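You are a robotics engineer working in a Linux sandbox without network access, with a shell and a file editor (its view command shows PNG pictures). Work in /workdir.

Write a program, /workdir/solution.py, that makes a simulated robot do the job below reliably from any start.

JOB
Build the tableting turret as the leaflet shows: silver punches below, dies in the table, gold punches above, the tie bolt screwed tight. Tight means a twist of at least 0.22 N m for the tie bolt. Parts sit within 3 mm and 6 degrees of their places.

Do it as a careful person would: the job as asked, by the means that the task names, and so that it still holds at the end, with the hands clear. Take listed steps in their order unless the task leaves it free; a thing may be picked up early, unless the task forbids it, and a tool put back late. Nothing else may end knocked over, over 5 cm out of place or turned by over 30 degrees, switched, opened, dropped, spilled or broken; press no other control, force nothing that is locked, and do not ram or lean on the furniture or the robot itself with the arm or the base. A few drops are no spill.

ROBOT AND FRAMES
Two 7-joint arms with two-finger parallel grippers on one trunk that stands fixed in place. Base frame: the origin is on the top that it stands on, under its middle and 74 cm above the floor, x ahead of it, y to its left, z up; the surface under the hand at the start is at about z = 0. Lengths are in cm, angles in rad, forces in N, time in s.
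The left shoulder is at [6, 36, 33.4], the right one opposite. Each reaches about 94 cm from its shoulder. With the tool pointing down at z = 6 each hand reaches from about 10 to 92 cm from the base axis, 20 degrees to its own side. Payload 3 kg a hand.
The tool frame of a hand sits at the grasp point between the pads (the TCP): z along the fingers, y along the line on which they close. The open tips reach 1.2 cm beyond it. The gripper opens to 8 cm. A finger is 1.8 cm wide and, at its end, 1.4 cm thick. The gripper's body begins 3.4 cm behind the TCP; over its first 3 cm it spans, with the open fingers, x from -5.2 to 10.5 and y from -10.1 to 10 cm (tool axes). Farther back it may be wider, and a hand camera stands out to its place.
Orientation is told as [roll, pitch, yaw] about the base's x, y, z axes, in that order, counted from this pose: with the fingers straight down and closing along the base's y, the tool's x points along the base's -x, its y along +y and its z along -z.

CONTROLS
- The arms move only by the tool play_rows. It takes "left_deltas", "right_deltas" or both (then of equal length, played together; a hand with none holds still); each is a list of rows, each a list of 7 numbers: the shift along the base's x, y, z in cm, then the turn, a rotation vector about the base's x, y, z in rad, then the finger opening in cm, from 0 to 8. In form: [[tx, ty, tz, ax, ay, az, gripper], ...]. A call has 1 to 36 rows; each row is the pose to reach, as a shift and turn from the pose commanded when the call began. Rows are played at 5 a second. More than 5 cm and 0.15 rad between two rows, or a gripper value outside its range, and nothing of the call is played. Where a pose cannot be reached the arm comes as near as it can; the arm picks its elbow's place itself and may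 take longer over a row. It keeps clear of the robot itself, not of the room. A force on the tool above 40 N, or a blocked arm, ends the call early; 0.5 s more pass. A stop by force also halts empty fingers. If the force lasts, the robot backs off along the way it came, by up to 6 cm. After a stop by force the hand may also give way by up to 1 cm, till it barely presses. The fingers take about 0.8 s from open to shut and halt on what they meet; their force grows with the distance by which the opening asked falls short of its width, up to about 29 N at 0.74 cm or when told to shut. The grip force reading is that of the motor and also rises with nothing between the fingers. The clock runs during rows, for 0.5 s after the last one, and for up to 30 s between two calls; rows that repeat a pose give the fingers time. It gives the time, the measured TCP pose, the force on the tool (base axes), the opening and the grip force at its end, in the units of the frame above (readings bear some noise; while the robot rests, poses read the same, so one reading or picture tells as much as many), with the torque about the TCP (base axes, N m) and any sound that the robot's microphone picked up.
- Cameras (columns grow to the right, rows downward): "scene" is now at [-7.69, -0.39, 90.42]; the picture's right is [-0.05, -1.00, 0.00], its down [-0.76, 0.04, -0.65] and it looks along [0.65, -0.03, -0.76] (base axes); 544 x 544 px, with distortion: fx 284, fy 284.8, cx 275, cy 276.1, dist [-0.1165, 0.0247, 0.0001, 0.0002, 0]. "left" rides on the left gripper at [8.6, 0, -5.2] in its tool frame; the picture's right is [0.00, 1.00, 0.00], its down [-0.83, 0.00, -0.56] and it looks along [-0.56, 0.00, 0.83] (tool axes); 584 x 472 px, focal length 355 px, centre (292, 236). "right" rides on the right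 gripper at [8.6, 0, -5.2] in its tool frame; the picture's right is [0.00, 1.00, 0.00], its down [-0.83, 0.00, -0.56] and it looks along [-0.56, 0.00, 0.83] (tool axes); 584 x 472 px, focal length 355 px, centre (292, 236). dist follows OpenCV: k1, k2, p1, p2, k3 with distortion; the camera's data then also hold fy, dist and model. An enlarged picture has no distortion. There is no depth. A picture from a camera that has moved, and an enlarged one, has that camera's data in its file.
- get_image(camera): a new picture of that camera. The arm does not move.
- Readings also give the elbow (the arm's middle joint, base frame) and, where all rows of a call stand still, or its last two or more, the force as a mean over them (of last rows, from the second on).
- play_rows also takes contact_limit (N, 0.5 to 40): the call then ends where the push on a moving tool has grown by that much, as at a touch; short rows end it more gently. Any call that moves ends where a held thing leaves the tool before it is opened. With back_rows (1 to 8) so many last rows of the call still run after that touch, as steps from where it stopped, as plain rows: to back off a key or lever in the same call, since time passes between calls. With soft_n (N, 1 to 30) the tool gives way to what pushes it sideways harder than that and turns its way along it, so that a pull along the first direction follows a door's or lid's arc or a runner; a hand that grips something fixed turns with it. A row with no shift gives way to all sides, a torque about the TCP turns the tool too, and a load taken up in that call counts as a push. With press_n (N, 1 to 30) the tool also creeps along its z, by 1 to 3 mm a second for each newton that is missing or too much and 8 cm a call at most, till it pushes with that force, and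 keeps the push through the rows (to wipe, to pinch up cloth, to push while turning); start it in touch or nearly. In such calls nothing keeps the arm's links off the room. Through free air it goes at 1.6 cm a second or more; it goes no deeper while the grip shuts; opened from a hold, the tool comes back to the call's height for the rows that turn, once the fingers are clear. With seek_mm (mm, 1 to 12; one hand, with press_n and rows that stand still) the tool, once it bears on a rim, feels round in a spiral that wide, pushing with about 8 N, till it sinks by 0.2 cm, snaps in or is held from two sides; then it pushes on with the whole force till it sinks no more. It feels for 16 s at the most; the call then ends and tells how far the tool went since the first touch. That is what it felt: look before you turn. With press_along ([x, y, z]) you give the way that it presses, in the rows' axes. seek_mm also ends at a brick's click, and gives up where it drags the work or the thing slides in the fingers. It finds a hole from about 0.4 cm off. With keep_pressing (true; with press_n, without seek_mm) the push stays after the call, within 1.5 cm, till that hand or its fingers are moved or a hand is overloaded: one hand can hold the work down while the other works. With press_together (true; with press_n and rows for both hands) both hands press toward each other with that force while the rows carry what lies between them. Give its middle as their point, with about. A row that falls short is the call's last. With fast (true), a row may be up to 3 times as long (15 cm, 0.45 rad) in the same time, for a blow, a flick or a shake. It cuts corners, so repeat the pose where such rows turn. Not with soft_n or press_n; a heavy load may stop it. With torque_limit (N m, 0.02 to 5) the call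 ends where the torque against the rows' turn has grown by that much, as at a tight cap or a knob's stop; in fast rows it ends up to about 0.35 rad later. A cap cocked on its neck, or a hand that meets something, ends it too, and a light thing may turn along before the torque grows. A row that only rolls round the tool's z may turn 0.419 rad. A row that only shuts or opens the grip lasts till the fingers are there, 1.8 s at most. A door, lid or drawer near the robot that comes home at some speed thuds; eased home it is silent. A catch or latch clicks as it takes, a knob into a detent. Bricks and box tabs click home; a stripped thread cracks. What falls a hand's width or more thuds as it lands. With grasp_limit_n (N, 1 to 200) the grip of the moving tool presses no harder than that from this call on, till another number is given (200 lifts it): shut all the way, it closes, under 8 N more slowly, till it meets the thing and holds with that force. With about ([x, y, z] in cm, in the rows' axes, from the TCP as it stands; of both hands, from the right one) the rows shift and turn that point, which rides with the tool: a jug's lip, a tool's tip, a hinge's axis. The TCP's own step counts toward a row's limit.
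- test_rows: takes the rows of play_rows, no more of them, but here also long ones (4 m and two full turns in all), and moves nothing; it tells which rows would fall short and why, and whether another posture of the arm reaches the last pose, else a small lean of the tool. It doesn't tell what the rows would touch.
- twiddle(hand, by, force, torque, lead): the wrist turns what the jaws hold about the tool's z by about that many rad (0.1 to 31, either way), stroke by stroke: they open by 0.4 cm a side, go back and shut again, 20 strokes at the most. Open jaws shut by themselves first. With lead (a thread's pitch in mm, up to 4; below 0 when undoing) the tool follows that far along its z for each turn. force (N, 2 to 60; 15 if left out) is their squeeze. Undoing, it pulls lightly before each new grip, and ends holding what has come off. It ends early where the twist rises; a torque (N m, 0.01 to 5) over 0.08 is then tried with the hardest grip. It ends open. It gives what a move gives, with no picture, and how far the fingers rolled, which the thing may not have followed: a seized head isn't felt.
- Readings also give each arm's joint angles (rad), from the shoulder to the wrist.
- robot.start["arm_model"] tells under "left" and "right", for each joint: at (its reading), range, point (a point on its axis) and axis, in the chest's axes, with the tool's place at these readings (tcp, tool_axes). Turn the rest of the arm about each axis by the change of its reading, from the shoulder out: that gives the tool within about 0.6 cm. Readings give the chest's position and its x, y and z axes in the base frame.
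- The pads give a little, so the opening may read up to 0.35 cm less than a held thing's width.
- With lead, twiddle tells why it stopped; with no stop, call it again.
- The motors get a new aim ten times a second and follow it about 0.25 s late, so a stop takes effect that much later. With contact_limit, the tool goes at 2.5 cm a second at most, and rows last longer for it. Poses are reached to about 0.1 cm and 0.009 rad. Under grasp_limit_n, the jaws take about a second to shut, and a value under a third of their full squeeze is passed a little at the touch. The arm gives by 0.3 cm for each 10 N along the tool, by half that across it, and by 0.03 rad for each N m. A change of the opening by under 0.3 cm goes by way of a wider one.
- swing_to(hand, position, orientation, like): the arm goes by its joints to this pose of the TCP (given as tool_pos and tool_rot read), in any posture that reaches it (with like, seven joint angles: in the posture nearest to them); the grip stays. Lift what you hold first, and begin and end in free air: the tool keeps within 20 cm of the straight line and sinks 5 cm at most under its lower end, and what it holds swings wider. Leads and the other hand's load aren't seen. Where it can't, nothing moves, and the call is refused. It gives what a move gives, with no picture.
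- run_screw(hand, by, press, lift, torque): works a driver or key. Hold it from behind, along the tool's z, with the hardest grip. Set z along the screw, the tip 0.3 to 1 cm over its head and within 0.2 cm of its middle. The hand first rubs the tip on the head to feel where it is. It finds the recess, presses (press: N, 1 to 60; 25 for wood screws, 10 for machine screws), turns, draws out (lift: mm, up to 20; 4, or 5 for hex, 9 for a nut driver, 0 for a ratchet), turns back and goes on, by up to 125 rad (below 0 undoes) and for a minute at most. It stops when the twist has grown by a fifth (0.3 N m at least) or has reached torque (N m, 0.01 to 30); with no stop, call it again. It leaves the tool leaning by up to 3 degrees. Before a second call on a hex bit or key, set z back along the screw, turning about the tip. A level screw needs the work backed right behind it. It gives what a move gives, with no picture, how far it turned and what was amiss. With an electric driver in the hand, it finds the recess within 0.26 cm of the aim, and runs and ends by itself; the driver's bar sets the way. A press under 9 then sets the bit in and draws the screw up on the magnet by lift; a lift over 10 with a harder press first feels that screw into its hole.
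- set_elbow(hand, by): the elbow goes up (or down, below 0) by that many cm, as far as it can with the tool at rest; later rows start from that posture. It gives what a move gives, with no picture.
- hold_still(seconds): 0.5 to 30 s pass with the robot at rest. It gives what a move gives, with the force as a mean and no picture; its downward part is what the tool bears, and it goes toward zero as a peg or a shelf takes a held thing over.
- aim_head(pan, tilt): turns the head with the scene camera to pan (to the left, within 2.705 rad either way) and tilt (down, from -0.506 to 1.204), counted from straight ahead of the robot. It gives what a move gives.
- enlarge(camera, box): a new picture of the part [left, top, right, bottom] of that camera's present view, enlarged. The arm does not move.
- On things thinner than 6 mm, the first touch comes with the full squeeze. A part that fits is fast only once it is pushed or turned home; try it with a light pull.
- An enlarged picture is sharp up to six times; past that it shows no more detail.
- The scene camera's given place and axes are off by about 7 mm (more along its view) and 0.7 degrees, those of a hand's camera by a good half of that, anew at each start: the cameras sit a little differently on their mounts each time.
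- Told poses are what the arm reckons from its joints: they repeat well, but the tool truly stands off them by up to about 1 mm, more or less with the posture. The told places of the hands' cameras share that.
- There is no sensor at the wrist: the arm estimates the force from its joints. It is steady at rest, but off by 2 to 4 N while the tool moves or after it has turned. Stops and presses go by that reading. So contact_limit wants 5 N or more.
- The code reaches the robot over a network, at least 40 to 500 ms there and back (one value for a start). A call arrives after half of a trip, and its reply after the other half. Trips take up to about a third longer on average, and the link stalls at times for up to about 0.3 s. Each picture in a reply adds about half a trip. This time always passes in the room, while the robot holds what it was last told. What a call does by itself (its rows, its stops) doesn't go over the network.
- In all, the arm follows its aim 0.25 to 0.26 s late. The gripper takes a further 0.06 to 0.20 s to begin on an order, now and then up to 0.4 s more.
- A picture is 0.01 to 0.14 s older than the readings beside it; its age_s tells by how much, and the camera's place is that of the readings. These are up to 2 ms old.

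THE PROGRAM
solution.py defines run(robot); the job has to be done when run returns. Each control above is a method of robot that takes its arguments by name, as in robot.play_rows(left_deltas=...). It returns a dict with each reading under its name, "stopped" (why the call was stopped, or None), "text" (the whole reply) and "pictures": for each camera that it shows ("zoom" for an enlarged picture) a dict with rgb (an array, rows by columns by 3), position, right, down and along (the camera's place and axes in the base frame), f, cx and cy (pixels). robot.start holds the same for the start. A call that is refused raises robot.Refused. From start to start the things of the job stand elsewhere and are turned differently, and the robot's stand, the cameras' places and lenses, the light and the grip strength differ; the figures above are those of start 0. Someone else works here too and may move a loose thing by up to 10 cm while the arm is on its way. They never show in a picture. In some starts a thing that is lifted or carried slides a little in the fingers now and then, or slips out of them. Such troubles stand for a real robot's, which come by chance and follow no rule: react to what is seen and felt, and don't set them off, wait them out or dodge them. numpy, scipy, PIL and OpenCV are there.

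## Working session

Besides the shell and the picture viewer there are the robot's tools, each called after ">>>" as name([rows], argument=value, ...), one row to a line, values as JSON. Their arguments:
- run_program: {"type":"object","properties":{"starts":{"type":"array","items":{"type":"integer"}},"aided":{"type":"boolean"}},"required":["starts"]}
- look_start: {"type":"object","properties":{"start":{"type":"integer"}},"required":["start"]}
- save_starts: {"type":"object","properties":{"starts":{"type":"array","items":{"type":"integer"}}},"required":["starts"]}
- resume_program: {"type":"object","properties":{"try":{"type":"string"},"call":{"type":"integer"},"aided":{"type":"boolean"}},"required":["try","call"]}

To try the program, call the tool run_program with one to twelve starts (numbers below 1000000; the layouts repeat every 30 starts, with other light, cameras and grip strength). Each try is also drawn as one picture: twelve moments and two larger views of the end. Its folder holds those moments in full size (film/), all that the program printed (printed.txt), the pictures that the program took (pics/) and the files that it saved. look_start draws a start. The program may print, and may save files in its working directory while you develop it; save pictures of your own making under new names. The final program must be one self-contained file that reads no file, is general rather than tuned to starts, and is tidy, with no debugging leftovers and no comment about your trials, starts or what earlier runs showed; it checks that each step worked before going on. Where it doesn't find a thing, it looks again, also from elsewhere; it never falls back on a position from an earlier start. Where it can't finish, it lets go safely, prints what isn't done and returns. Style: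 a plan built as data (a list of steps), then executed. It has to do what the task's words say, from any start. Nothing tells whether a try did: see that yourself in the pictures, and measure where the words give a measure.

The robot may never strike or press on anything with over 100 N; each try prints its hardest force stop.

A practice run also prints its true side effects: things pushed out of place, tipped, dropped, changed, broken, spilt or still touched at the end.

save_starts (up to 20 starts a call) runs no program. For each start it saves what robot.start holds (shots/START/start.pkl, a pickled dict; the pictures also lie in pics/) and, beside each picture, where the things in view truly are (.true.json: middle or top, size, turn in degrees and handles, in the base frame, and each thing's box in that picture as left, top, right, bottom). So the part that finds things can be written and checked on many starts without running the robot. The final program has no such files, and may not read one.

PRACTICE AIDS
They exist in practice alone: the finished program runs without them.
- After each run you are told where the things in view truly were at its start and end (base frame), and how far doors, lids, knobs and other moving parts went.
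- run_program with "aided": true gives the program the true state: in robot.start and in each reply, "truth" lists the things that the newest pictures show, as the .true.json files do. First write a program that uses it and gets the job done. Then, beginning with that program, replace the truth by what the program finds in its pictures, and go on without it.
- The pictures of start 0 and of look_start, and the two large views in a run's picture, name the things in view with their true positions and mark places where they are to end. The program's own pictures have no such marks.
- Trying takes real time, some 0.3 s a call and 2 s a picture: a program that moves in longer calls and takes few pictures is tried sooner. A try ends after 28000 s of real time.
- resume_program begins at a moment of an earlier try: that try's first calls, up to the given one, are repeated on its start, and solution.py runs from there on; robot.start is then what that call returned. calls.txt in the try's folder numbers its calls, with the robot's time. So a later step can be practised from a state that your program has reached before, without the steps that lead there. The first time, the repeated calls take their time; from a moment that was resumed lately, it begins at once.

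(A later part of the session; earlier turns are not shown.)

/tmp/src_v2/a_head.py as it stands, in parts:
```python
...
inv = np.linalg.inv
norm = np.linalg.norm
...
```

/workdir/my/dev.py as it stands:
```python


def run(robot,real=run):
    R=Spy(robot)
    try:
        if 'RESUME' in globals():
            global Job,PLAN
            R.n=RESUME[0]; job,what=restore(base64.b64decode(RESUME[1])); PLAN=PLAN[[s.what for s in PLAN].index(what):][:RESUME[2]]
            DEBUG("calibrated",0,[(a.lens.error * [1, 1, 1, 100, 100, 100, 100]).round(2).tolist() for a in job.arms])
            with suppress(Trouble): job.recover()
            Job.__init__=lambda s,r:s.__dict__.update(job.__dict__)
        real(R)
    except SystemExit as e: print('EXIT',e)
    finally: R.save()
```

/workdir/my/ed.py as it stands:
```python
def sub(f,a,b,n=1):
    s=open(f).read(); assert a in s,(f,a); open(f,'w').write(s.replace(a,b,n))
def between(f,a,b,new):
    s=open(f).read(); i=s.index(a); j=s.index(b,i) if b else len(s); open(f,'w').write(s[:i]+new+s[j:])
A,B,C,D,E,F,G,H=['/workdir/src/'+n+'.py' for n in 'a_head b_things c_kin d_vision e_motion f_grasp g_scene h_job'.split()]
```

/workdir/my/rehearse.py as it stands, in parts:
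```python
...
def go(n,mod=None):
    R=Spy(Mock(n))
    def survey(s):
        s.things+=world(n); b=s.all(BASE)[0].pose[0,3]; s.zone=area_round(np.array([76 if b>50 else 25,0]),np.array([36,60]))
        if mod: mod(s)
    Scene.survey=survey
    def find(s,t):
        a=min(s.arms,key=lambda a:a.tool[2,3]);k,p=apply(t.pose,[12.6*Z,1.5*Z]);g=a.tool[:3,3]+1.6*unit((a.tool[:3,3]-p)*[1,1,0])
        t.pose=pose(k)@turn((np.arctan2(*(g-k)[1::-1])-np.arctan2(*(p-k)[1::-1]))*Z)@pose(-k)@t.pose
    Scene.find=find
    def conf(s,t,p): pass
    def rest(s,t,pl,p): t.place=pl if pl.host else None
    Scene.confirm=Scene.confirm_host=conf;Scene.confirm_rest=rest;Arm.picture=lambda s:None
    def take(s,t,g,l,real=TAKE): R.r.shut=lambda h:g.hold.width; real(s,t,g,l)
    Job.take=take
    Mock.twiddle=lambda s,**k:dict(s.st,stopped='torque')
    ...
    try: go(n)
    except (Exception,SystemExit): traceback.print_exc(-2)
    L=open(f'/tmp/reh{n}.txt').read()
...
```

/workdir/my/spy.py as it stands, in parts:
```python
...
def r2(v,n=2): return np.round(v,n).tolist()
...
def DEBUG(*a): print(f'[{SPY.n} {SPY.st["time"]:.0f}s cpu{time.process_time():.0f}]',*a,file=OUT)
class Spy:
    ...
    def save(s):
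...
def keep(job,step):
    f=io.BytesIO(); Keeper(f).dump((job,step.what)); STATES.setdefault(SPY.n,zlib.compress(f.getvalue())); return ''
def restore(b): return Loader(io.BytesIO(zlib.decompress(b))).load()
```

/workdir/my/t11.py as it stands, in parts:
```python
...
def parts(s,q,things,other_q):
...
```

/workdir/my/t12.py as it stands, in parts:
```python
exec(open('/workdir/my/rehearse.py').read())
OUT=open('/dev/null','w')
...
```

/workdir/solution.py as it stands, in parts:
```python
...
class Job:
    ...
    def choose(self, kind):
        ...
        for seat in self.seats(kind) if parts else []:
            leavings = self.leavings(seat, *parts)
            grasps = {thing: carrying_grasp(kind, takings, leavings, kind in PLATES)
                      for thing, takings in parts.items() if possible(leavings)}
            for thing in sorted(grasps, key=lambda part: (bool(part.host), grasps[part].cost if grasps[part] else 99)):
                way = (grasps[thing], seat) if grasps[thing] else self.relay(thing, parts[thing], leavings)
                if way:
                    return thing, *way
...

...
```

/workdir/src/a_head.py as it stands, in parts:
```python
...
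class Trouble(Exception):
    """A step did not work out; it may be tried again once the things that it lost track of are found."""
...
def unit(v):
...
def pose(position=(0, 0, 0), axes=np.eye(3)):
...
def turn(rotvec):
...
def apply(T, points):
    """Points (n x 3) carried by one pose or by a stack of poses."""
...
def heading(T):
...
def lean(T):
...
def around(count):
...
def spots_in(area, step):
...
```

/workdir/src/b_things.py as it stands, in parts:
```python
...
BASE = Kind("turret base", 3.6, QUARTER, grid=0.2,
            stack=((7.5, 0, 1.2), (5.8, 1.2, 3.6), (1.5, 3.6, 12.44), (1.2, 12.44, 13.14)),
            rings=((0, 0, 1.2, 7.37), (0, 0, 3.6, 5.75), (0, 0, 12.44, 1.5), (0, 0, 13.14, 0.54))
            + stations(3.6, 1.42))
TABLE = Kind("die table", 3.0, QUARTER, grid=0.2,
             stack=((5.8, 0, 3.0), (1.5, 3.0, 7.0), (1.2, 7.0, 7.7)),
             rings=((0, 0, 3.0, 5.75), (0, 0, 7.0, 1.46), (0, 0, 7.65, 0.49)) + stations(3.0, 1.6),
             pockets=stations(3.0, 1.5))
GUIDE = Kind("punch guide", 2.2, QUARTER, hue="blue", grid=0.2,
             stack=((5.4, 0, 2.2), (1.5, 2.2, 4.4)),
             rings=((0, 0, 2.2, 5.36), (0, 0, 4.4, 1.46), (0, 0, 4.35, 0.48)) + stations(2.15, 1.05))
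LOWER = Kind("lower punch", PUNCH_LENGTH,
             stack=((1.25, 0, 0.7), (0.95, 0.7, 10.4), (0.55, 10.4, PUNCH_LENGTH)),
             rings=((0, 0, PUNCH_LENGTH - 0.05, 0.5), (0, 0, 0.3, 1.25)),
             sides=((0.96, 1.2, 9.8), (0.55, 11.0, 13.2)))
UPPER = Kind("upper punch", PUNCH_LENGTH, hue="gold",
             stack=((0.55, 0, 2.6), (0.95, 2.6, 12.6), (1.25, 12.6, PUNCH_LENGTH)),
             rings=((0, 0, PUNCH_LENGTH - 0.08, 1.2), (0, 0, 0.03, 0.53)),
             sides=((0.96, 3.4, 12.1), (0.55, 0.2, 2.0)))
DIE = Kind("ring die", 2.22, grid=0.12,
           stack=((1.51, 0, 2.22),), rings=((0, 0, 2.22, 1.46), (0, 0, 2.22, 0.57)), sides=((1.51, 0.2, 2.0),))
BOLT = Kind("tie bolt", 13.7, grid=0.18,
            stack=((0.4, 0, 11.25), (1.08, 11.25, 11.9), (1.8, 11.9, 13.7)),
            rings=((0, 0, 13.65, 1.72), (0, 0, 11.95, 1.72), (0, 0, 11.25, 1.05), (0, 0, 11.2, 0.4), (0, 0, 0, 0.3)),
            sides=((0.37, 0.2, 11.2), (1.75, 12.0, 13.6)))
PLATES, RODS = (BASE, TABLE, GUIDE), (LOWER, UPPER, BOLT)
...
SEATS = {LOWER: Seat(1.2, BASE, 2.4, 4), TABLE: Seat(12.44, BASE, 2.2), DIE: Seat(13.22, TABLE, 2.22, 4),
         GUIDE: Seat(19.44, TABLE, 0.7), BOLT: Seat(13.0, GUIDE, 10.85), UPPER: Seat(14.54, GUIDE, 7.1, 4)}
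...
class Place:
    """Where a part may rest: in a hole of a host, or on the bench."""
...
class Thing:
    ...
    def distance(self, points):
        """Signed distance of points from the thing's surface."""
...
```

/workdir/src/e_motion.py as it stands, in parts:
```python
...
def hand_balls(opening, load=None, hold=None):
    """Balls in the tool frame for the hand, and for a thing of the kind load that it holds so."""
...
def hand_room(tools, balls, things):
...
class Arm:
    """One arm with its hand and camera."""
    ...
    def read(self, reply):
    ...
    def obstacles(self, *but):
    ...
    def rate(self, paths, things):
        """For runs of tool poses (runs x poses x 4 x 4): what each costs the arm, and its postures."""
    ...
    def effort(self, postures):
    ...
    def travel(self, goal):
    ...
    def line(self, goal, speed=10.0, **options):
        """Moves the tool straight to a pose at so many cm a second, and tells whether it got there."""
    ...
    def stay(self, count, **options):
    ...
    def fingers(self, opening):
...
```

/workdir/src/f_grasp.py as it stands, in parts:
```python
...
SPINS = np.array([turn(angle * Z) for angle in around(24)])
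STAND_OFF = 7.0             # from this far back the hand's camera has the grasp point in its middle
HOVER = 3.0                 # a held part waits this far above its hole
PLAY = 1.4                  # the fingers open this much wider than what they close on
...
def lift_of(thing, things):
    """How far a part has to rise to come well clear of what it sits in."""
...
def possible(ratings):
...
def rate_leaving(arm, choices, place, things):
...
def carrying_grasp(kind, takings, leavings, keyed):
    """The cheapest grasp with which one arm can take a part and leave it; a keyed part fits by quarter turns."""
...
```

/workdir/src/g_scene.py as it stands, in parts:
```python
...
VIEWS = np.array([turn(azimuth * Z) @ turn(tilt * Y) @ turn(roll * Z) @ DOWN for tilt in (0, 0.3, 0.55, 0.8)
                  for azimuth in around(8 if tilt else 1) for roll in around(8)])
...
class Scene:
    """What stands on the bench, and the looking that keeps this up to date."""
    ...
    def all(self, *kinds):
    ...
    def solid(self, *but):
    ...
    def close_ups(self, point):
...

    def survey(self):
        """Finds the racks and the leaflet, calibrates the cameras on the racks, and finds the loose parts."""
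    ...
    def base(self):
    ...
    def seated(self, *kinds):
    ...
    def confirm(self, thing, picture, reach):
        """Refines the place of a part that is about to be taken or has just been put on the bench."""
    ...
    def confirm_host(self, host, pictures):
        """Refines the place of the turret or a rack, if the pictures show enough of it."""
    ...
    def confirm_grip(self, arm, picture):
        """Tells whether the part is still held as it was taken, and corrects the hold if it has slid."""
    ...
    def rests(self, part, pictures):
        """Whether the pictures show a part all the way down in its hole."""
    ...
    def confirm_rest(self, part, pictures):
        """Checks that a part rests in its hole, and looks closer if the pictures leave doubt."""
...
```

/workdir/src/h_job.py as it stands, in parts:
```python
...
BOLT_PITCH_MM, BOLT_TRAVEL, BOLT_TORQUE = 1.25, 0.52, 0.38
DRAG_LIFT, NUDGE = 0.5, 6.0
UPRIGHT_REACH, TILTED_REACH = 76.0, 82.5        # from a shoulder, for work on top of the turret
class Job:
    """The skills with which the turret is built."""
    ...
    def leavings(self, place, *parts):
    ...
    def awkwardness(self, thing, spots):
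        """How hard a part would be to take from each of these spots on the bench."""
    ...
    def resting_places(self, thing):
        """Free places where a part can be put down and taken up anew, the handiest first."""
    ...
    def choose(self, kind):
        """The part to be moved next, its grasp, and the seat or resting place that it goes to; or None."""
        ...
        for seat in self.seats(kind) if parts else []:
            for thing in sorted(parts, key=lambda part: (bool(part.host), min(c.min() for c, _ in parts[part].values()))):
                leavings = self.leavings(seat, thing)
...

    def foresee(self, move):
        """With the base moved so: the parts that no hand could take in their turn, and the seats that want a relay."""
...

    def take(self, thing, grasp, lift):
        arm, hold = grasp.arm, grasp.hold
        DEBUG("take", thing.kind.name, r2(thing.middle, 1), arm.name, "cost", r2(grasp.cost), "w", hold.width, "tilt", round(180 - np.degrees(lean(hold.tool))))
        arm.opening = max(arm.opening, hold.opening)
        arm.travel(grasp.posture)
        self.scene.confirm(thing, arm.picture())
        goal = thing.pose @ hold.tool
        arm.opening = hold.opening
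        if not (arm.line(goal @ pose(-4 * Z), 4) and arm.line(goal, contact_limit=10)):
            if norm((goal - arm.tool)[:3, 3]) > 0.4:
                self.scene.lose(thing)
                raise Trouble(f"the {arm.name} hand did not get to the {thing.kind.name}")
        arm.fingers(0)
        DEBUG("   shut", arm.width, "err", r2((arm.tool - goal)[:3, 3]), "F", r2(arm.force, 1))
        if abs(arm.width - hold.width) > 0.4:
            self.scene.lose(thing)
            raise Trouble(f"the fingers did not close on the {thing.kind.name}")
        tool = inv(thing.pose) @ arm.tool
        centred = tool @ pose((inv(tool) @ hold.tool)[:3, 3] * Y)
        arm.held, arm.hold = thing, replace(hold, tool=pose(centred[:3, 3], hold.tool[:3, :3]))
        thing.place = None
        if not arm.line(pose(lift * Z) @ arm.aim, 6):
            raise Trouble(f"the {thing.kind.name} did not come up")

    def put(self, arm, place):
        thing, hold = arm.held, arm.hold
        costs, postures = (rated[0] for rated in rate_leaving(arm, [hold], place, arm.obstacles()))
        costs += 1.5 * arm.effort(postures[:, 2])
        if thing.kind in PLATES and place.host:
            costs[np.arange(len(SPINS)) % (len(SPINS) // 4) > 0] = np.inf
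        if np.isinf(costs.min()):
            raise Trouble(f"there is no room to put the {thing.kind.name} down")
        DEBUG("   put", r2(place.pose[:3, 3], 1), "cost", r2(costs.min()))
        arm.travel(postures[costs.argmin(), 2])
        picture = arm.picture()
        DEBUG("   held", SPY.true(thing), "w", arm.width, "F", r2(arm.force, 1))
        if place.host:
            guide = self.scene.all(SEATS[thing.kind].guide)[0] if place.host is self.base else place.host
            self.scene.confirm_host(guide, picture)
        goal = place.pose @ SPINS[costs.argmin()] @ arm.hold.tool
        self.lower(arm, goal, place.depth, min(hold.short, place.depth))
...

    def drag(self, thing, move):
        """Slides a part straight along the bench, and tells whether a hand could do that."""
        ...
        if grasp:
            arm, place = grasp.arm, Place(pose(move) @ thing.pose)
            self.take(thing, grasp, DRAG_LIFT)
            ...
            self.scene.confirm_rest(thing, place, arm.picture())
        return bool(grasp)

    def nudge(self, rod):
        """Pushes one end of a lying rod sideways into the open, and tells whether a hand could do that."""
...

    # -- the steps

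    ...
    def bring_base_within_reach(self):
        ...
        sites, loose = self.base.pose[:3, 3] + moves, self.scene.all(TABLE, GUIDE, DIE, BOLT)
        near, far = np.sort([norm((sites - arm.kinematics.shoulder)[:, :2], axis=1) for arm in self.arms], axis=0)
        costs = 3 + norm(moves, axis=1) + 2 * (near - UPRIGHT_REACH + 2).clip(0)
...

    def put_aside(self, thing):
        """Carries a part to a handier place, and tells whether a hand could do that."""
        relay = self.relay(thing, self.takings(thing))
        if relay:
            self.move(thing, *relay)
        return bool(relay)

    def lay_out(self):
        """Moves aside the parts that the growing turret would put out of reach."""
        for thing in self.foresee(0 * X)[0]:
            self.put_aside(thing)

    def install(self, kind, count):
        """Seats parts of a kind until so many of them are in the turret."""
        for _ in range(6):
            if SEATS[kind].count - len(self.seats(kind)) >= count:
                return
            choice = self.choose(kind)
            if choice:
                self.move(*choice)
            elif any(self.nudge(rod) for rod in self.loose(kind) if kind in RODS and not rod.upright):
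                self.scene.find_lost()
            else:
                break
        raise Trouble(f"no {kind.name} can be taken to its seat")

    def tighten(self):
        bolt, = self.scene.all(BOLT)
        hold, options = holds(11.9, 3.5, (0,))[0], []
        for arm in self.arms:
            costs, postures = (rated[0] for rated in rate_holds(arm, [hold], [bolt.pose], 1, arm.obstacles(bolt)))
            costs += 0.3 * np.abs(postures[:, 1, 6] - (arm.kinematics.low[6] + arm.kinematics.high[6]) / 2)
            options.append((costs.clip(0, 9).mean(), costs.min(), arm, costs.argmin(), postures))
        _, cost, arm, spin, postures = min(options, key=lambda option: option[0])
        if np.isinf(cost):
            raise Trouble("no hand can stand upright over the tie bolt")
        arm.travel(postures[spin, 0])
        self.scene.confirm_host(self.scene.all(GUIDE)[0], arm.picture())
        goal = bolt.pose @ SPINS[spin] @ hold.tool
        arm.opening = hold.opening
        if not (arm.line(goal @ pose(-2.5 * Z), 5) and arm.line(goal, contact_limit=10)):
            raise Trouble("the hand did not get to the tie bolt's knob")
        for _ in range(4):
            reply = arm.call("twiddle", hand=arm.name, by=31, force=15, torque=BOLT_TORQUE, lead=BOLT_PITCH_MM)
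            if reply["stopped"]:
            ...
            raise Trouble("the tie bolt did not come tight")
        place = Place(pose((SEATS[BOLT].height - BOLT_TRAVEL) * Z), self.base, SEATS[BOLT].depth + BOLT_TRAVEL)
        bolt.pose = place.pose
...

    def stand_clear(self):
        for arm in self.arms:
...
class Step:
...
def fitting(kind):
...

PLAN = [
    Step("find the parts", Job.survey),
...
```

```bash
cd /workdir && export OMP_NUM_THREADS=1 OPENBLAS_NUM_THREADS=1 && cat > /tmp/p5.py <<'EOF'
exec(open('/workdir/my/ed.py').read())
between(H,'            for thing in sorted(parts, key','                if way:','''            leavings = self.leavings(seat, *parts)
            grasps = {thing: carrying_grasp(kind, takings, leavings, kind in PLATES)
                      for thing, takings in parts.items() if possible(leavings)}
            for thing in sorted(grasps, key=lambda part: (bool(part.host), grasps[part].cost if grasps[part] else 99)):
                way = (grasps[thing], seat) if grasps[thing] else self.relay(thing, parts[thing], leavings)
''')
between(H,'    def take(self','    def drag(self','''    def take(self, thing, grasp, lift):
        arm, hold = grasp.arm, grasp.hold
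        DEBUG("take", thing.kind.name, r2(thing.middle, 1), arm.name, "cost", r2(grasp.cost), "w", hold.width, "tilt", round(180 - np.degrees(lean(hold.tool))))
        arm.opening = max(arm.opening, hold.opening)
        arm.travel(grasp.posture)
        self.scene.confirm(thing, arm.picture(), 0.45)
        goal = thing.pose @ hold.tool
        arm.opening = hold.opening
        if not (arm.line(goal @ pose(-4 * Z), 4) and arm.line(goal, contact_limit=10)):
            if norm((goal - arm.tool)[:3, 3]) > 0.4:
                raise Trouble(f"the {arm.name} hand did not get to the {thing.kind.name}", thing)
        arm.fingers(0)
        DEBUG("   shut", arm.width, "err", r2((arm.tool - goal)[:3, 3]), "F", r2(arm.force, 1))
        if abs(arm.width - hold.width) > 0.4:
            raise Trouble(f"the fingers did not close on the {thing.kind.name}", thing)
        tool = inv(thing.pose) @ arm.tool
        centred = tool @ pose((inv(tool) @ hold.tool)[:3, 3] * Y)
        arm.held, arm.hold = thing, replace(hold, tool=pose(centred[:3, 3], hold.tool[:3, :3]))
        thing.place = None
        if not arm.line(pose(lift * Z) @ arm.aim, 6):
            raise Trouble(f"the {thing.kind.name} did not come up")

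    def hover(self, arm, place):
        """Carries the held part to above a place, and returns the pose in which it is to be left."""
        thing = arm.held
        costs, postures = (rated[0] for rated in rate_leaving(arm, [arm.hold], place, arm.obstacles()))
        costs += 1.5 * arm.effort(postures[:, 2])
        if thing.kind in PLATES and place.host:
            costs[np.arange(len(SPINS)) % (len(SPINS) // 4) > 0] = np.inf
        if np.isinf(costs.min()):
            raise Trouble(f"there is no room to put the {thing.kind.name} down")
        DEBUG("   put", r2(place.pose[:3, 3], 1), "cost", r2(costs.min()))
        arm.travel(postures[costs.argmin(), 2])
        return SPINS[costs.argmin()]

    def put(self, arm, place):
        thing = arm.held
        for _ in range(2):
            spin, picture = self.hover(arm, place), arm.picture()
            if self.scene.confirm_grip(arm, picture):
                break
        host = self.scene.all(SEATS[thing.kind].guide)[0] if place.host is self.base else place.host
        if host:
            self.scene.confirm_host(host, [picture])
        self.lower(arm, place.pose @ spin @ arm.hold.tool, place.depth, min(arm.hold.short, place.depth))
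        self.release(arm)
        thing.pose, picture = place.pose @ spin, arm.picture()
        if host:
            thing.place = place
            self.scene.confirm_host(thing if thing.kind in PLATES else host, [picture])
            self.scene.confirm_rest(thing, [picture])
        else:
            self.scene.confirm(thing, picture, 0.9)

    def lower(self, arm, goal, depth, short):
        """Lowers the held part until it bears or is so much short of its goal, feeling for the hole if need be."""
        def above(height):
            return pose(height * Z) @ goal

        arm.line(above(depth + 1.6), 5)
        end, seeks = short or -0.4, []
        while True:
            for height, speed in ((max(depth - 0.7, end), 1.0), (end, 2.0)):
                if arm.aim[2, 3] > goal[2, 3] + height + 0.05 and not arm.line(above(height), speed, contact_limit=8):
                    break
            height = arm.tool[2, 3] - goal[2, 3]
            DEBUG("   lowered; left", r2(height - short), "err", r2((arm.tool - goal)[:2, 3]), "F", r2(arm.force, 1))
            seeks.append(SEEK_ON_RIM_MM if height > max(depth - 0.8, 1.0) else SEEK_INSIDE_MM)
            if height < short + 0.3 or not depth or seeks.count(SEEK_INSIDE_MM) > 1:
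                return
            if seeks.count(SEEK_ON_RIM_MM) > 2:
                raise Trouble(f"the {arm.held.kind.name} did not go in")
            arm.stay(3, press_n=10, seek_mm=seeks[-1], press_along=[0, 0, -1])
            arm.aim = arm.tool
            goal = pose((arm.tool - goal)[:3, 3] * [1, 1, 0]) @ goal

    def release(self, arm):
        arm.held = None
        arm.fingers(arm.hold.opening)
        arm.line(arm.aim @ pose(-STAND_OFF * Z))

    def move(self, thing, grasp, place):
        self.take(thing, grasp, lift_of(thing, self.scene.solid(thing)))
        self.put(grasp.arm, place)

    def put_aside(self, thing):
        """Carries a part to a handier place, and tells whether a hand could do that."""
        relay = self.relay(thing, self.takings(thing))
        if relay:
            self.move(thing, *relay)
        return bool(relay)

    def set_down(self, arm):
        """Puts the held part at a resting place; failing that, lowers it until it bears and lets go."""
        thing = arm.held
        if thing is not self.base and self.failures < 3:
            arm.line(pose(lift_of(thing, arm.obstacles()) * Z) @ arm.aim, contact_limit=15)
            for place in self.resting_places(thing)[self.failures:]:
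                if possible({arm: rate_leaving(arm, [arm.hold], place, arm.obstacles())}):
                    return self.put(arm, place)
        self.scene.lost.append(thing)
        arm.line(pose(-thing.pose[2, 3] * Z) @ arm.tool, contact_limit=8)
        self.release(arm)

''')
between(H,'            arm, place = grasp.arm, Place(pose(move)','        return bool(grasp)','''            arm = grasp.arm
            self.take(thing, grasp, DRAG_LIFT)
            DEBUG('   drag', r2(move[:2], 1))
            arm.line(pose(move) @ arm.aim, 2.5, contact_limit=20)
            arm.line(pose(-DRAG_LIFT * Z) @ arm.aim, 1)
            self.release(arm)
            thing.pose = pose(thing.pose[:3, 3] * [1, 1, 0]) @ turn(heading(thing.pose) * Z)
            self.scene.confirm(thing, arm.picture(), 0.9)
''')
between(H,'    def nudge(self','    # -- the steps','''    def nudge(self, thing):
        """Pushes a die, or one end of a lying rod, into the open, and tells whether a hand could do that."""
        if thing.kind is DIE:
            pushes = [(thing.middle, turn(angle * Z)[:3, 0]) for angle in around(16)]
        else:
            pushes = [(end, way * unit(np.cross(thing.pose[:3, 2], Z))) for way in (-1, 1)
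                      for end in apply(thing.pose, [1.5 * Z, (thing.kind.height - 1.5) * Z])]
        costs = self.awkwardness(thing, np.array([(spot + NUDGE * way) * [1, 1, 0] for spot, way in pushes]))
        balls, others = hand_balls(0), self.arms[0].obstacles(thing)
        tools = np.array([pose((0.15 - hand_room(view, balls, [])) * Z) @ view for view in VIEWS])
        for index in np.argsort(costs)[:np.isfinite(costs).sum()]:
            spot, way = pushes[index]
            start = (spot + (thing.distance(spot[None] - 2 * way)[0] - 3.5) * way) * [1, 1, 0]
            stops = [pose(start + on * way + up * Z) @ turn(np.arctan2(way[1], way[0]) * Z)
                     for on, up in ((0, HOVER), (0, 0), (NUDGE / 2, 0), (NUDGE + 0.6, 0), (NUDGE + 0.3, HOVER))]
            paths = np.stack([stop @ tools for stop in stops], axis=1)
            paths = paths[(hand_room(paths, balls, others).min(1) > 0) & (hand_room(paths[:, 1], balls, [thing]) > 0.1)]
            rated = [(arm, *arm.rate(paths, others)) for arm in self.arms]
            arm, rating, postures = min(rated, key=lambda option: option[1].min(initial=np.inf))
            if np.isfinite(rating).any():
                DEBUG('   drag nudge', r2(spot), r2(way), r2(rating.min()))
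                arm.fingers(0)
                arm.travel(postures[rating.argmin(), 0])
                for tool in paths[rating.argmin(), 1:]:
                    arm.line(tool, 2, contact_limit=10)
                self.scene.find(thing)
                return True
        return False

''')
between(H,'    def survey(self):','        near, far =','''    def free_hands(self):
        for arm in self.arms:
            if arm.held:
                self.set_down(arm)
            if not arm.opening:
                arm.fingers(max(arm.width + PLAY, 3))
            if hand_room(arm.tool, arm.balls(), self.scene.solid()) < 1:
                arm.line(arm.aim @ pose(-5 * Z))

    def find_parts(self):
        if not self.surveyed:
            self.scene.survey()
            self.surveyed = True
        self.scene.find()

    def bring_base_within_reach(self):
        """Slides the base as little as lets a hand stand upright over it and leaves the loose parts within reach."""
        if self.scene.seated(*SEATS) or (self.site is not None and norm(self.base.pose[:3, 3] - self.site) < 1.5):
            return
        moves = spots_in([[-20, -20], [4, 20]], 0.5)
        sites, loose = self.base.pose[:3, 3] + moves, self.scene.all(TABLE, GUIDE, DIE, BOLT)
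''')
between(H,'''    def put_aside(self, thing):
        """Carries a part to a handier place, and tells whether a hand could do that."""
        relay = self.relay(thing, self.takings(thing))
        if relay:
            self.move(thing, *relay)
        return bool(relay)

    def lay_out''','    def tighten(self','''    def lay_out(self):
        """Moves aside the parts that the growing turret would put out of reach."""
        for thing in self.foresee(0 * X)[0]:
            self.put_aside(thing)

    def install(self, kind, count):
        """Seats parts of a kind until so many of them are in the turret."""
        for _ in range(6):
            if len(self.scene.seated(kind)) >= count:
                return
            if not all(part.kind in PLATES and self.put_aside(part) for part in self.above(kind)[::-1]):
                break
            choice = self.choose(kind) or self.turn_round(kind) and self.choose(kind)
            if choice:
                self.move(*choice)
            elif not any(self.nudge(part) for part in self.loose(kind) if kind is DIE or not part.upright):
                break
        raise Trouble(f"no {kind.name} can be taken to its seat")

    def turn_round(self, kind):
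        """Counts the other face of each lying die as its top, and tells whether there is such a die."""
        dies = [part for part in self.loose(kind) if kind is DIE and not part.upright]
        for die in dies:
            die.pose = die.pose @ pose(DIE.height * Z) @ turn(np.pi * X)
        return bool(dies)

    def inspect(self, *kinds):
        """Checks from two sides that the parts of these kinds sit right, unless later ones cover them already."""
        if not self.above(kinds[-1]):
            pictures = self.scene.close_ups(np.mean([part.middle for part in self.scene.seated(kinds[-1])], axis=0))
            for part in self.scene.all(*kinds):
                if part.kind in PLATES:
                    self.scene.confirm_host(part, pictures)
            for part in self.scene.seated(*kinds):
                self.scene.confirm_rest(part, pictures)

''')
between(H,'    def tighten(self','        hold, options','''    def tighten(self):
        if self.tight:
            return
        bolt, = self.scene.all(BOLT)
''')
sub(H,'self.scene.confirm_host(self.scene.all(GUIDE)[0], arm.picture())','self.scene.confirm_host(self.scene.all(GUIDE)[0], [arm.picture()])')
between(H,'        place = Place(pose((SEATS[BOLT].height','    def stand_clear','''        bolt.pose = pose(-BOLT_TRAVEL * Z) @ bolt.place.pose
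        self.tight = self.scene.rests(bolt, [arm.picture()]) or self.scene.rests(bolt, self.scene.close_ups(goal[:3, 3]))
        if not self.tight:
            raise Trouble("the tie bolt is not screwed down")

''')
between(H,'PLAN = [',None,'''FREE_HANDS = Step("free the hands", Job.free_hands)
PLAN = [
    FREE_HANDS,
    Step("find the parts", Job.find_parts),
    Step("bring the turret base within reach", Job.bring_base_within_reach),
    Step("lay out the parts within reach", Job.lay_out),
    *fitting(LOWER),
    Step("check the lower punches", Job.inspect, (BASE, LOWER)),
    *fitting(TABLE),
    Step("check the die table over the punches", Job.inspect, (LOWER, TABLE)),
    *fitting(DIE),
    Step("check the dies", Job.inspect, (TABLE, DIE)),
    *fitting(GUIDE),
    *fitting(BOLT),
    Step("screw the tie bolt tight", Job.tighten),
    *fitting(UPPER),
    Step("check the upper punches", Job.inspect, (GUIDE, UPPER)),
]
WIND_DOWN = [FREE_HANDS, Step("take the hands clear", Job.stand_clear)]
TRIES = 6


def carry_out(job, plan):
    """Does the steps in their order and returns those that are not done.

    A step that is done already does nothing, so after trouble the plan is gone through from its beginning.
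    """
    failures, done, step = Counter(), set(), plan[0]
    while failures[step] < TRIES:
        try:
            for step in plan:
                job.failures = failures[step]
                DEBUG_STEP(job, step, done)
                step.skill(job, *step.arguments)
                done.add(step)
            return []
        except Trouble as trouble:
            print(f"{step.what}: {trouble}")
            job.scene.lost += trouble.lost
            failures[step] += 1
            DEBUG("TROUBLE", trouble, keep(job, step))
    return [other for other in plan if other is step or other not in done]


def run(robot):
    job = Job(robot)
    undone = carry_out(job, PLAN) + carry_out(job, WIND_DOWN)
    print("Not done: " + "; ".join(step.what for step in undone) if undone else "The turret is built.")
''')
sub(H,'"""Carries the held part to above a place, and returns the pose in which it is to be left."""','"""Carries the held part to above a place, and returns the spin with which it is to be left there."""')
sub('/workdir/my/spy.py','def restore(b)','''def DEBUG_STEP(job,step,done):
    if step not in done: DEBUG("STEP",step.what,keep(job,step))
def restore(b)''')
open('/workdir/my/dev.py','w').write('''

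def run(robot,real=run):
    R=Spy(robot)
    try:
        if 'RESUME' in globals():
            global PLAN
            R.n=RESUME[0]; job,what=restore(base64.b64decode(RESUME[1])); PLAN=PLAN[:[s.what for s in PLAN].index(what)+RESUME[2]]
            DEBUG("calibrated",0,[(a.lens.error * [1, 1, 1, 100, 100, 100, 100]).round(2).tolist() for a in job.arms])
            Job.__init__=lambda s,r:s.__dict__.update(job.__dict__)
        real(R)
    except SystemExit as e: print('EXIT',e)
    finally: R.save()
''')
R='/workdir/my/rehearse.py'
sub(R,'def find(s,t):\n','def find(s,t=None):\n        if t is None: return\n')
sub(R,'def conf(s,t,p): pass','def conf(s,*a): return True')
sub(R,'    def rest(s,t,pl,p): t.place=pl if pl.host else None\n','')
sub(R,'Scene.confirm=Scene.confirm_host=conf;Scene.confirm_rest=rest;Arm.picture=lambda s:None','Scene.confirm=Scene.confirm_host=Scene.confirm_grip=Scene.rests=conf')
EOF
python /tmp/p5.py; (timeout 560 python my/rehearse.py 3 4 8 10 13 17 19 > /tmp/ra.txt 2>&1 &  timeout 560 python my/rehearse.py 27 22 26 28 29 0 1 > /tmp/rb.txt 2>&1; wait); cat /tmp/ra.txt /tmp/rb.txt
```

```text
Traceback (most recent call last):
  File "/workdir/my/rehearse.py", line 27, in survey
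    s.things+=world(n); b=s.all(BASE)[0].pose[0,3]; s.zone=area_round(np.array([76 if b>50 else 25,0]),np.array([36,60]))
              ~~~~~^^^
  File "/workdir/my/rehearse.py", line 15, in world
    r=Thing(rk,pose([*c[:2],0])@turn(np.arctan2(d[1],d[0])*Z));W+=[r]+[Thing(k,s.pose,s) for s in slots(r)]
                                                                                                  ~~~~~^^^
TypeError: slots() missing 1 required positional argument: 'kind'
== 3     [] 0 calls 0 s 
Traceback (most recent call last):
  File "/workdir/my/rehearse.py", line 27, in survey
    s.things+=world(n); b=s.all(BASE)[0].pose[0,3]; s.zone=area_round(np.array([76 if b>50 else 25,0]),np.array([36,60]))
              ~~~~~^^^
  File "/workdir/my/rehearse.py", line 15, in world
    r=Thing(rk,pose([*c[:2],0])@turn(np.arctan2(d[1],d[0])*Z));W+=[r]+[Thing(k,s.pose,s) for s in slots(r)]
                                                                                                  ~~~~~^^^
TypeError: slots() missing 1 required positional argument: 'kind'
== 4     [] 0 calls 0 s 
Traceback (most recent call last):
  File "/workdir/my/rehearse.py", line 27, in survey
    s.things+=world(n); b=s.all(BASE)[0].pose[0,3]; s.zone=area_round(np.array([76 if b>50 else 25,0]),np.array([36,60]))
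              ~~~~~^^^
  File "/workdir/my/rehearse.py", line 15, in world
    r=Thing(rk,pose([*c[:2],0])@turn(np.arctan2(d[1],d[0])*Z));W+=[r]+[Thing(k,s.pose,s) for s in slots(r)]
                                                                                                  ~~~~~^^^
TypeError: slots() missing 1 required positional argument: 'kind'
== 8     [] 0 calls 0 s 
Traceback (most recent call last):
  File "/workdir/my/rehearse.py", line 27, in survey
    s.things+=world(n); b=s.all(BASE)[0].pose[0,3]; s.zone=area_round(np.array([76 if b>50 else 25,0]),np.array([36,60]))
              ~~~~~^^^
  File "/workdir/my/rehearse.py", line 15, in world
    r=Thing(rk,pose([*c[:2],0])@turn(np.arctan2(d[1],d[0])*Z));W+=[r]+[Thing(k,s.pose,s) for s in slots(r)]
                                                                                                  ~~~~~^^^
TypeError: slots() missing 1 required positional argument: 'kind'
== 10     [] 0 calls 0 s 
Traceback (most recent call last):
  File "/workdir/my/rehearse.py", line 27, in survey
    s.things+=world(n); b=s.all(BASE)[0].pose[0,3]; s.zone=area_round(np.array([76 if b>50 else 25,0]),np.array([36,60]))
              ~~~~~^^^
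  File "/workdir/my/rehearse.py", line 15, in world
    r=Thing(rk,pose([*c[:2],0])@turn(np.arctan2(d[1],d[0])*Z));W+=[r]+[Thing(k,s.pose,s) for s in slots(r)]
                                                                                                  ~~~~~^^^
TypeError: slots() missing 1 required positional argument: 'kind'
== 13     [] 0 calls 0 s 
Traceback (most recent call last):
  File "/workdir/my/rehearse.py", line 27, in survey
    s.things+=world(n); b=s.all(BASE)[0].pose[0,3]; s.zone=area_round(np.array([76 if b>50 else 25,0]),np.array([36,60]))
              ~~~~~^^^
  File "/workdir/my/rehearse.py", line 15, in world
    r=Thing(rk,pose([*c[:2],0])@turn(np.arctan2(d[1],d[0])*Z));W+=[r]+[Thing(k,s.pose,s) for s in slots(r)]
                                                                                                  ~~~~~^^^
TypeError: slots() missing 1 required positional argument: 'kind'
== 17     [] 0 calls 0 s 
Traceback (most recent call last):
  File "/workdir/my/rehearse.py", line 27, in survey
    s.things+=world(n); b=s.all(BASE)[0].pose[0,3]; s.zone=area_round(np.array([76 if b>50 else 25,0]),np.array([36,60]))
              ~~~~~^^^
  File "/workdir/my/rehearse.py", line 15, in world
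    r=Thing(rk,pose([*c[:2],0])@turn(np.arctan2(d[1],d[0])*Z));W+=[r]+[Thing(k,s.pose,s) for s in slots(r)]
                                                                                                  ~~~~~^^^
TypeError: slots() missing 1 required positional argument: 'kind'
== 19     [] 0 calls 0 s 
Traceback (most recent call last):
  File "/workdir/my/rehearse.py", line 27, in survey
    s.things+=world(n); b=s.all(BASE)[0].pose[0,3]; s.zone=area_round(np.array([76 if b>50 else 25,0]),np.array([36,60]))
              ~~~~~^^^
  File "/workdir/my/rehearse.py", line 15, in world
    r=Thing(rk,pose([*c[:2],0])@turn(np.arctan2(d[1],d[0])*Z));W+=[r]+[Thing(k,s.pose,s) for s in slots(r)]
                                                                                                  ~~~~~^^^
TypeError: slots() missing 1 required positional argument: 'kind'
== 27     [] 0 calls 0 s 
Traceback (most recent call last):
  File "/workdir/my/rehearse.py", line 27, in survey
    s.things+=world(n); b=s.all(BASE)[0].pose[0,3]; s.zone=area_round(np.array([76 if b>50 else 25,0]),np.array([36,60]))
              ~~~~~^^^
  File "/workdir/my/rehearse.py", line 15, in world
    r=Thing(rk,pose([*c[:2],0])@turn(np.arctan2(d[1],d[0])*Z));W+=[r]+[Thing(k,s.pose,s) for s in slots(r)]
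                                                                                                  ~~~~~^^^
TypeError: slots() missing 1 required positional argument: 'kind'
== 22     [] 0 calls 0 s 
Traceback (most recent call last):
  File "/workdir/my/rehearse.py", line 27, in survey
    s.things+=world(n); b=s.all(BASE)[0].pose[0,3]; s.zone=area_round(np.array([76 if b>50 else 25,0]),np.array([36,60]))
              ~~~~~^^^
  File "/workdir/my/rehearse.py", line 15, in world
    r=Thing(rk,pose([*c[:2],0])@turn(np.arctan2(d[1],d[0])*Z));W+=[r]+[Thing(k,s.pose,s) for s in slots(r)]
                                                                                                  ~~~~~^^^
TypeError: slots() missing 1 required positional argument: 'kind'
== 26     [] 0 calls 0 s 
Traceback (most recent call last):
  File "/workdir/my/rehearse.py", line 27, in survey
    s.things+=world(n); b=s.all(BASE)[0].pose[0,3]; s.zone=area_round(np.array([76 if b>50 else 25,0]),np.array([36,60]))
              ~~~~~^^^
  File "/workdir/my/rehearse.py", line 15, in world
    r=Thing(rk,pose([*c[:2],0])@turn(np.arctan2(d[1],d[0])*Z));W+=[r]+[Thing(k,s.pose,s) for s in slots(r)]
                                                                                                  ~~~~~^^^
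TypeError: slots() missing 1 required positional argument: 'kind'
== 28     [] 0 calls 0 s 
Traceback (most recent call last):
  File "/workdir/my/rehearse.py", line 27, in survey
    s.things+=world(n); b=s.all(BASE)[0].pose[0,3]; s.zone=area_round(np.array([76 if b>50 else 25,0]),np.array([36,60]))
              ~~~~~^^^
  File "/workdir/my/rehearse.py", line 15, in world
    r=Thing(rk,pose([*c[:2],0])@turn(np.arctan2(d[1],d[0])*Z));W+=[r]+[Thing(k,s.pose,s) for s in slots(r)]
                                                                                                  ~~~~~^^^
TypeError: slots() missing 1 required positional argument: 'kind'
== 29     [] 0 calls 0 s 
Traceback (most recent call last):
  File "/workdir/my/rehearse.py", line 27, in survey
    s.things+=world(n); b=s.all(BASE)[0].pose[0,3]; s.zone=area_round(np.array([76 if b>50 else 25,0]),np.array([36,60]))
              ~~~~~^^^
  File "/workdir/my/rehearse.py", line 15, in world
    r=Thing(rk,pose([*c[:2],0])@turn(np.arctan2(d[1],d[0])*Z));W+=[r]+[Thing(k,s.pose,s) for s in slots(r)]
                                                                                                  ~~~~~^^^
TypeError: slots() missing 1 required positional argument: 'kind'
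== 0     [] 0 calls 0 s 
Traceback (most recent call last):
  File "/workdir/my/rehearse.py", line 27, in survey
    s.things+=world(n); b=s.all(BASE)[0].pose[0,3]; s.zone=area_round(np.array([76 if b>50 else 25,0]),np.array([36,60]))
              ~~~~~^^^
  File "/workdir/my/rehearse.py", line 15, in world
    r=Thing(rk,pose([*c[:2],0])@turn(np.arctan2(d[1],d[0])*Z));W+=[r]+[Thing(k,s.pose,s) for s in slots(r)]
                                                                                                  ~~~~~^^^
TypeError: slots() missing 1 required positional argument: 'kind'
== 1     [] 0 calls 0 s 
```

```bash
cd /workdir && export OMP_NUM_THREADS=1 OPENBLAS_NUM_THREADS=1 && sed -i 's/for s in slots(r)\]/for s in slots(r,k)]/; s/except (Exception,SystemExit): traceback.print_exc(-2)/except (Exception,SystemExit): traceback.print_exc(-2); break/' my/rehearse.py && sed -i 's/^DRAG_LIFT, NUDGE = 0.5, 6.0/SEEK_ON_RIM_MM, SEEK_INSIDE_MM = 4, 2\nDRAG_LIFT, NUDGE = 0.5, 6.0/' src/h_job.py && cat > my/reh.sh <<'EOF'
#!/bin/bash
# reh.sh "a b c" "d e f"
cd /workdir; export OMP_NUM_THREADS=1 OPENBLAS_NUM_THREADS=1
python my/rehearse.py $1 > /tmp/ra.txt 2>&1 & python my/rehearse.py $2 > /tmp/rb.txt 2>&1; wait; cat /tmp/ra.txt /tmp/rb.txt
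EOF
chmod +x my/reh.sh; my/reh.sh "3 4 8 10 13 17" "27 22 26 19 29 0"
```

```text
== 3 The turret is built.
    ['drag [-11.5, -3.5]'] 287 calls 77 s tbL30(1.5) lpL15(0.9) lpL0(0.4) lpL15(0.8) lpL15(0.8) dtR0(0.9) rdR0(1.2) rdR0(1.1) rdR0(1.2) rdR0(1.1) pgL15(1.4) tbL105(6.0) tbL75(1.2) upR15(1.1) upR0(0.4) upR15(1.2) upR0(0.4)
== 4 The turret is built.
    ['drag [-2.0, -0.5]'] 284 calls 73 s tbL0(0.7) lpL15(0.7) lpL0(0.3) lpL15(0.9) lpR0(0.9) dtR55(5.3) rdR0(1.2) rdR15(1.5) rdR45(3.4) rdR45(3.3) pgL30(1.9) tbL45(4.8) upR15(1.1) upR0(0.4) upR0(0.6) upR0(0.7)
== 8 fit the tie bolt: there is no free way for the left arm
fit the tie bolt: there is no free way for the left arm
Not done: fit the tie bolt; screw the tie bolt tight; fit upper punch 1 of 4; fit upper punch 2 of 4; fit upper punch 3 of 4; fit upper punch 4 of 4; check the upper punches
    ['drag [-3.5, -2.5]'] 184 calls 73 s tbL0(0.7) lpL15(0.7) lpL15(0.8) lpR0(0.9) lpR0(0.6) dtR0(0.4) rdR0(1.1) rdR15(1.5) rdR15(1.5) rdR30(2.3) pgL15(1.5) tbL120(4.7) tbL120(4.7)
== 10 The turret is built.
    ['drag nudge [45.42, -35.05, 0.57] [0.99, -0.11, 0.0] 0.07'] 292 calls 162 s lpL0(0.8) lpL0(0.6) lpL0(0.8) lpL0(0.9) dtL15(0.9) rdL15(1.8) rdL15(2.2) rdR30(2.4) rdR30(2.8) pgL15(2.5) tbR105(4.6) tbR75(1.2) upL0(0.6) upL0(0.8) upL0(0.8) upL15(1.5)
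== 13 The turret is built.
    [] 273 calls 94 s lpL0(0.9) lpL0(0.7) lpL0(1.0) lpL0(1.1) dtL30(1.3) rdL15(1.9) rdL0(2.2) rdR15(2.1) rdR30(4.4) pgL15(2.1) tbL75(2.6) upL0(0.5) upL0(0.8) upL0(0.9) upL15(1.3)
== 17 fit ring die 2 of 4: there is no room to put the ring die down
fit ring die 2 of 4: there is no room to put the ring die down
Not done: fit ring die 2 of 4; fit ring die 3 of 4; fit ring die 4 of 4; check the dies; fit the punch guide; fit the tie bolt; screw the tie bolt tight; fit upper punch 1 of 4; fit upper punch 2 of 4; fit upper punch 3 of 4; fit upper punch 4 of 4; check the upper punches
    [] 129 calls 75 s lpL0(1.0) lpL15(1.1) lpL15(1.1) lpL15(1.4) dtL30(1.4) rdL0(1.2) rdL0(4.1) rdL0(3.9)
== 27 The turret is built.
    ['drag [-2.0, -0.5]'] 290 calls 81 s tbR0(0.7) lpR0(0.7) lpR0(0.7) lpR0(0.6) lpR0(0.6) dtR45(5.0) rdR0(1.0) rdR15(1.4) rdR15(1.3) rdR15(1.4) pgL30(2.3) tbL105(5.8) tbL75(1.1) upR15(1.0) upR0(0.4) upL0(1.2) upL0(0.7)
== 22 The turret is built.
    ['drag [-9.0, -3.0]'] 269 calls 64 s tbR15(1.1) lpR0(0.7) lpR0(0.8) lpR0(0.7) lpR0(0.6) dtR0(0.4) rdR0(1.0) rdR0(1.2) rdR0(1.3) rdR45(3.3) pgR15(1.1) tbL75(1.7) upR15(1.1) upR0(0.8) upR0(0.6) upR0(0.5)
== 26 fit the tie bolt: no tie bolt can be taken to its seat
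fit the tie bolt: no tie bolt can be taken to its seat
Not done: fit the tie bolt; screw the tie bolt tight; fit upper punch 1 of 4; fit upper punch 2 of 4; fit upper punch 3 of 4; fit upper punch 4 of 4; check the upper punches
    [] 183 calls 116 s lpR0(0.8) lpR0(0.9) lpR0(0.8) lpR15(1.2) dtR0(0.8) rdR15(1.6) rdL15(2.3) rdR45(2.7) rdR15(3.0) pgL15(1.9)
== 19 The turret is built.
    [] 277 calls 107 s lpR0(0.8) lpR0(0.6) lpR0(0.6) lpR0(0.8) dtR15(1.2) rdR15(1.7) rdL15(2.0) rdR45(2.7) rdR15(3.1) pgL15(1.8) tbR45(2.1) upR0(0.8) upR0(1.2) upL0(1.4) upL0(1.3)
== 29 fit ring die 4 of 4: there is no free way for the right arm
The turret is built.
    ['drag [-5.5, -9.0]'] 297 calls 71 s dtR0(0.8) tbR15(0.5) lpR0(0.7) lpR0(0.8) lpR0(0.7) lpR0(0.6) dtR0(0.4) rdR0(1.1) rdR0(1.1) rdR0(1.2) rdR45(2.7) rdR0(0.9) pgL15(1.6) tbL75(5.0) upR15(1.1) upR0(0.4) upR0(0.7) upR0(0.4)
== 0 The turret is built.
    ['drag [-6.0, -3.0]'] 274 calls 75 s tbL15(1.0) lpL15(0.7) lpL15(0.8) lpL15(0.9) lpR0(0.9) dtR0(0.7) rdR0(1.1) rdR0(1.3) rdR15(1.3) rdR45(2.8) pgL0(1.2) tbL75(2.5) upR15(1.0) upR0(0.4) upR0(0.6) upR0(0.7)
```

```bash
cd /workdir && cat my/t12.py my/top.py my/t15.py; grep -h -B4 -A5 TROUBLE /tmp/reh8.txt | head -24; grep -h -B4 -A4 TROUBLE /tmp/reh17.txt | head -16;  grep -h -B4 -A4 TROUBLE /tmp/reh29.txt
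```

```text
exec(open('/workdir/my/rehearse.py').read())
OUT=open('/dev/null','w')
def mk(n):
    j=Job(Spy(Mock(n)));j.things+=world(n);j.scene.zone=area_round(np.array([76 if j.base.pose[0,3]>50 else 25,0]),np.array([36,60]));return j
def summ(t,r): return {a.name[0]:[(i,round(180-np.degrees(lean(HOLDS[t.kind][i].tool))),int(np.isfinite(c[i]).sum()),r2(c[i].min(),1)) for i in range(len(c)) if np.isfinite(c[i]).any()] for a,(c,_) in r.items()}
def why(j,t):
    print(t.kind.name,r2(t.middle,1),'now',summ(t,j.takings(t)))
    print('   alone',summ(t,{a:rate_taking(a,t,[]) for a in j.arms}))
    n0=sum(np.isfinite(c).sum() for c,_ in j.takings(t).values())
    for o in j.things:
        if o is not t and norm(o.middle-t.middle)<40:
            r={a:rate_taking(a,t,a.obstacles(t,o)) for a in j.arms}
            if sum(np.isfinite(c).sum() for c,_ in r.values())>n0: print('   w/o',o.kind.name,r2(o.middle,0),summ(t,r))
if sys.argv[0].endswith('t12.py'):
  for n,k,p in((4,TABLE,(90,-5)),(11,DIE,(88,-6)),(18,DIE,(88,-8)),(21,DIE,(93,-31)),(29,DIE,(88,-18)),(14,DIE,(7,23)),(27,TABLE,(90,-12))):
    j=mk(n);print(n,end=' ');why(j,min(j.scene.all(k),key=lambda t:norm(t.middle[:2]-p)))
  j=mk(24);print(r2(j.base.middle))
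  for t in j.scene.all(DIE): print(r2(t.middle),summ(t,j.takings(t)))
exec(open('/workdir/my/rehearse.py').read())
def top(W,label,s=4.5):
    xs,ys=np.meshgrid(np.arange(105,-5,-1/s),np.arange(58,-58,-1/s),indexing='ij');im=np.full(xs.shape+(3,),255,np.uint8)
    for y in(36,-36):
        d=np.hypot(xs-6,ys-y)
        for r in(31,80,88.7): im[abs(d-r)<.13]=(255,150,150) if y>0 else(150,200,150)
    for z in(.2,.8,2,3.3,5,7,10,13):
        for t in W:
            m=t.distance(np.stack([xs,ys,z+0*xs],-1))<0; im[m]=np.array({BOLT:(255,0,0),DIE:(255,0,255),UPPER:(255,200,0),GUIDE:(0,80,255)}.get(t.kind,(220,220,220)))*(1-z/22)
    cv2.putText(im,label,(5,20),0,.7,(0,0,0),2);return im
if sys.argv[0].endswith('top.py'):
    sheet([top(world(int(n))+[Thing(POLE,pose()),Thing(PEDESTAL,pose((6,36,0))),Thing(PEDESTAL,pose((6,-36,0)))],n) for n in sys.argv[1:]])
exec(open('/workdir/my/t12.py').read())
def detail(j,t,choices,lift=HOVER):
  for i,h in enumerate(choices):
    for k,S in enumerate(SPINS):
        tool=t.pose@S@h.tool
        path=np.array([tool@pose(-b*Z) for b in (STAND_OFF,4,2,0)]+[pose(u*Z)@tool for u in (lift/2,lift)])
        b=hand_balls(h.opening)
        if hand_room(path,b,[]).min()<0: continue
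        rs={o.kind.name+str(n):hand_room(path,b,[o]).min() for n,o in enumerate(j.things) if o is not t}
        w=min(rs,key=rs.get)
        if rs[w]<-2.5: continue
        s=f'  hold {i} spin {k} dir {r2(tool[:3,2])} x {r2(tool[:3,0])} hand {rs[w]:.2f} {w}'
        for a in j.arms:
            best=None
            for sw in SWIVELS:
                q,ok=a.kinematics.solve(path[[0,3,5]],sw)
                if ok.all():
                    r={o.kind.name:a.arm_room(q,[o],a.other.parking).min() for o in j.things if o is not t};w=min(r,key=r.get)
                    best=max(best or (-99,),(round(r[w],1),w,sw))
            s+=f' | {a.name[0]} {best}'
        if 'np' in s or t.kind is BOLT: print(s.replace('np.float64',''))
if sys.argv[0].endswith('t15.py'):
  for n in (8,10):
    j=mk(n);t=j.scene.all(BOLT)[0];j.things[:]=[o for o in j.things if o.kind not in(LOWER,TABLE,DIE,GUIDE)]
    print(n,r2(apply(t.pose,[0*Z,13.7*Z])),r2(j.scene.all(LEAFLET)[0].pose[:3,3]),r2(j.scene.all(UPPER_RACK)[0].pose[:3,3]));detail(j,t,HOLDS[BOLT][-2:])
[174 276s cpu195]    put [72.1, -2.8, 19.4] cost 0.29
[180 286s cpu195]    lowered; left -0.4 err [0.0, 0.0] F [0.0, 0.0, 0.0]
[183 290s cpu195] STEP fit the tie bolt 
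[183 290s cpu201] take tie bolt [54.2, -1.7, 1.2] left cost 4.72 w 0.8 tilt 120
[183 290s cpu204] TROUBLE there is no free way for the left arm 
[183 290s cpu206] STEP fit the tie bolt 
[183 290s cpu211] take tie bolt [54.2, -1.7, 1.2] left cost 4.72 w 0.8 tilt 120
[183 290s cpu213] TROUBLE there is no free way for the left arm 
[183 290s cpu213] STEP free the hands 
[183 290s cpu213] STEP take the hands clear 
[96 150s cpu523]    lowered; left 0.0 err [0.0, 0.0] F [0.0, 0.0, 0.0]
[99 154s cpu523] STEP fit ring die 2 of 4 
[99 154s cpu527] take ring die [53.3, 28.3, 1.1] left cost 4.09 w 3.0 tilt 0
[105 164s cpu527]    shut 3.0 err [0.0, 0.0, 0.0] F [0.0, 0.0, 0.0]
[106 166s cpu527] TROUBLE there is no room to put the ring die down 
[107 168s cpu528]    put [53.0, 34.0, 0.0] cost 0.24
[111 174s cpu528]    lowered; left -0.4 err [0.0, 0.0] F [0.0, 0.0, 0.0]
[114 178s cpu536] STEP fit ring die 2 of 4 
[114 178s cpu540] take ring die [53.0, 34.0, 1.1] left cost 3.86 w 3.0 tilt 0
[119 186s cpu540]    shut 3.0 err [0.0, 0.0, 0.0] F [0.0, 0.0, 0.0]
[120 188s cpu540] TROUBLE there is no room to put the ring die down 
[120 188s cpu540] STEP free the hands 
[121 190s cpu540]    put [53.0, 34.0, 0.0] cost 0.22
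[125 196s cpu540]    lowered; left -0.4 err [0.0, 0.0] F [0.0, 0.0, 0.0]
[128 200s cpu540] STEP take the hands clear 
[152 238s cpu397] STEP fit ring die 4 of 4 
[152 238s cpu397] take ring die [87.7, -18.1, 1.1] right cost 2.71 w 3.0 tilt 45
[159 250s cpu398]    shut 3.0 err [0.0, 0.0, 0.0] F [0.0, 0.0, 0.0]
[160 252s cpu398]    put [71.6, -9.4, 13.2] cost 0.94
[160 252s cpu399] TROUBLE there is no free way for the right arm 
[161 254s cpu399]    put [78.0, -30.0, 0.0] cost 0.35
[165 260s cpu399]    lowered; left -0.4 err [0.0, 0.0] F [0.0, 0.0, 0.0]
[168 264s cpu402] STEP fit ring die 4 of 4 
[168 264s cpu403] take ring die [78.0, -30.0, 1.1] right cost 0.9 w 3.0 tilt 0
```

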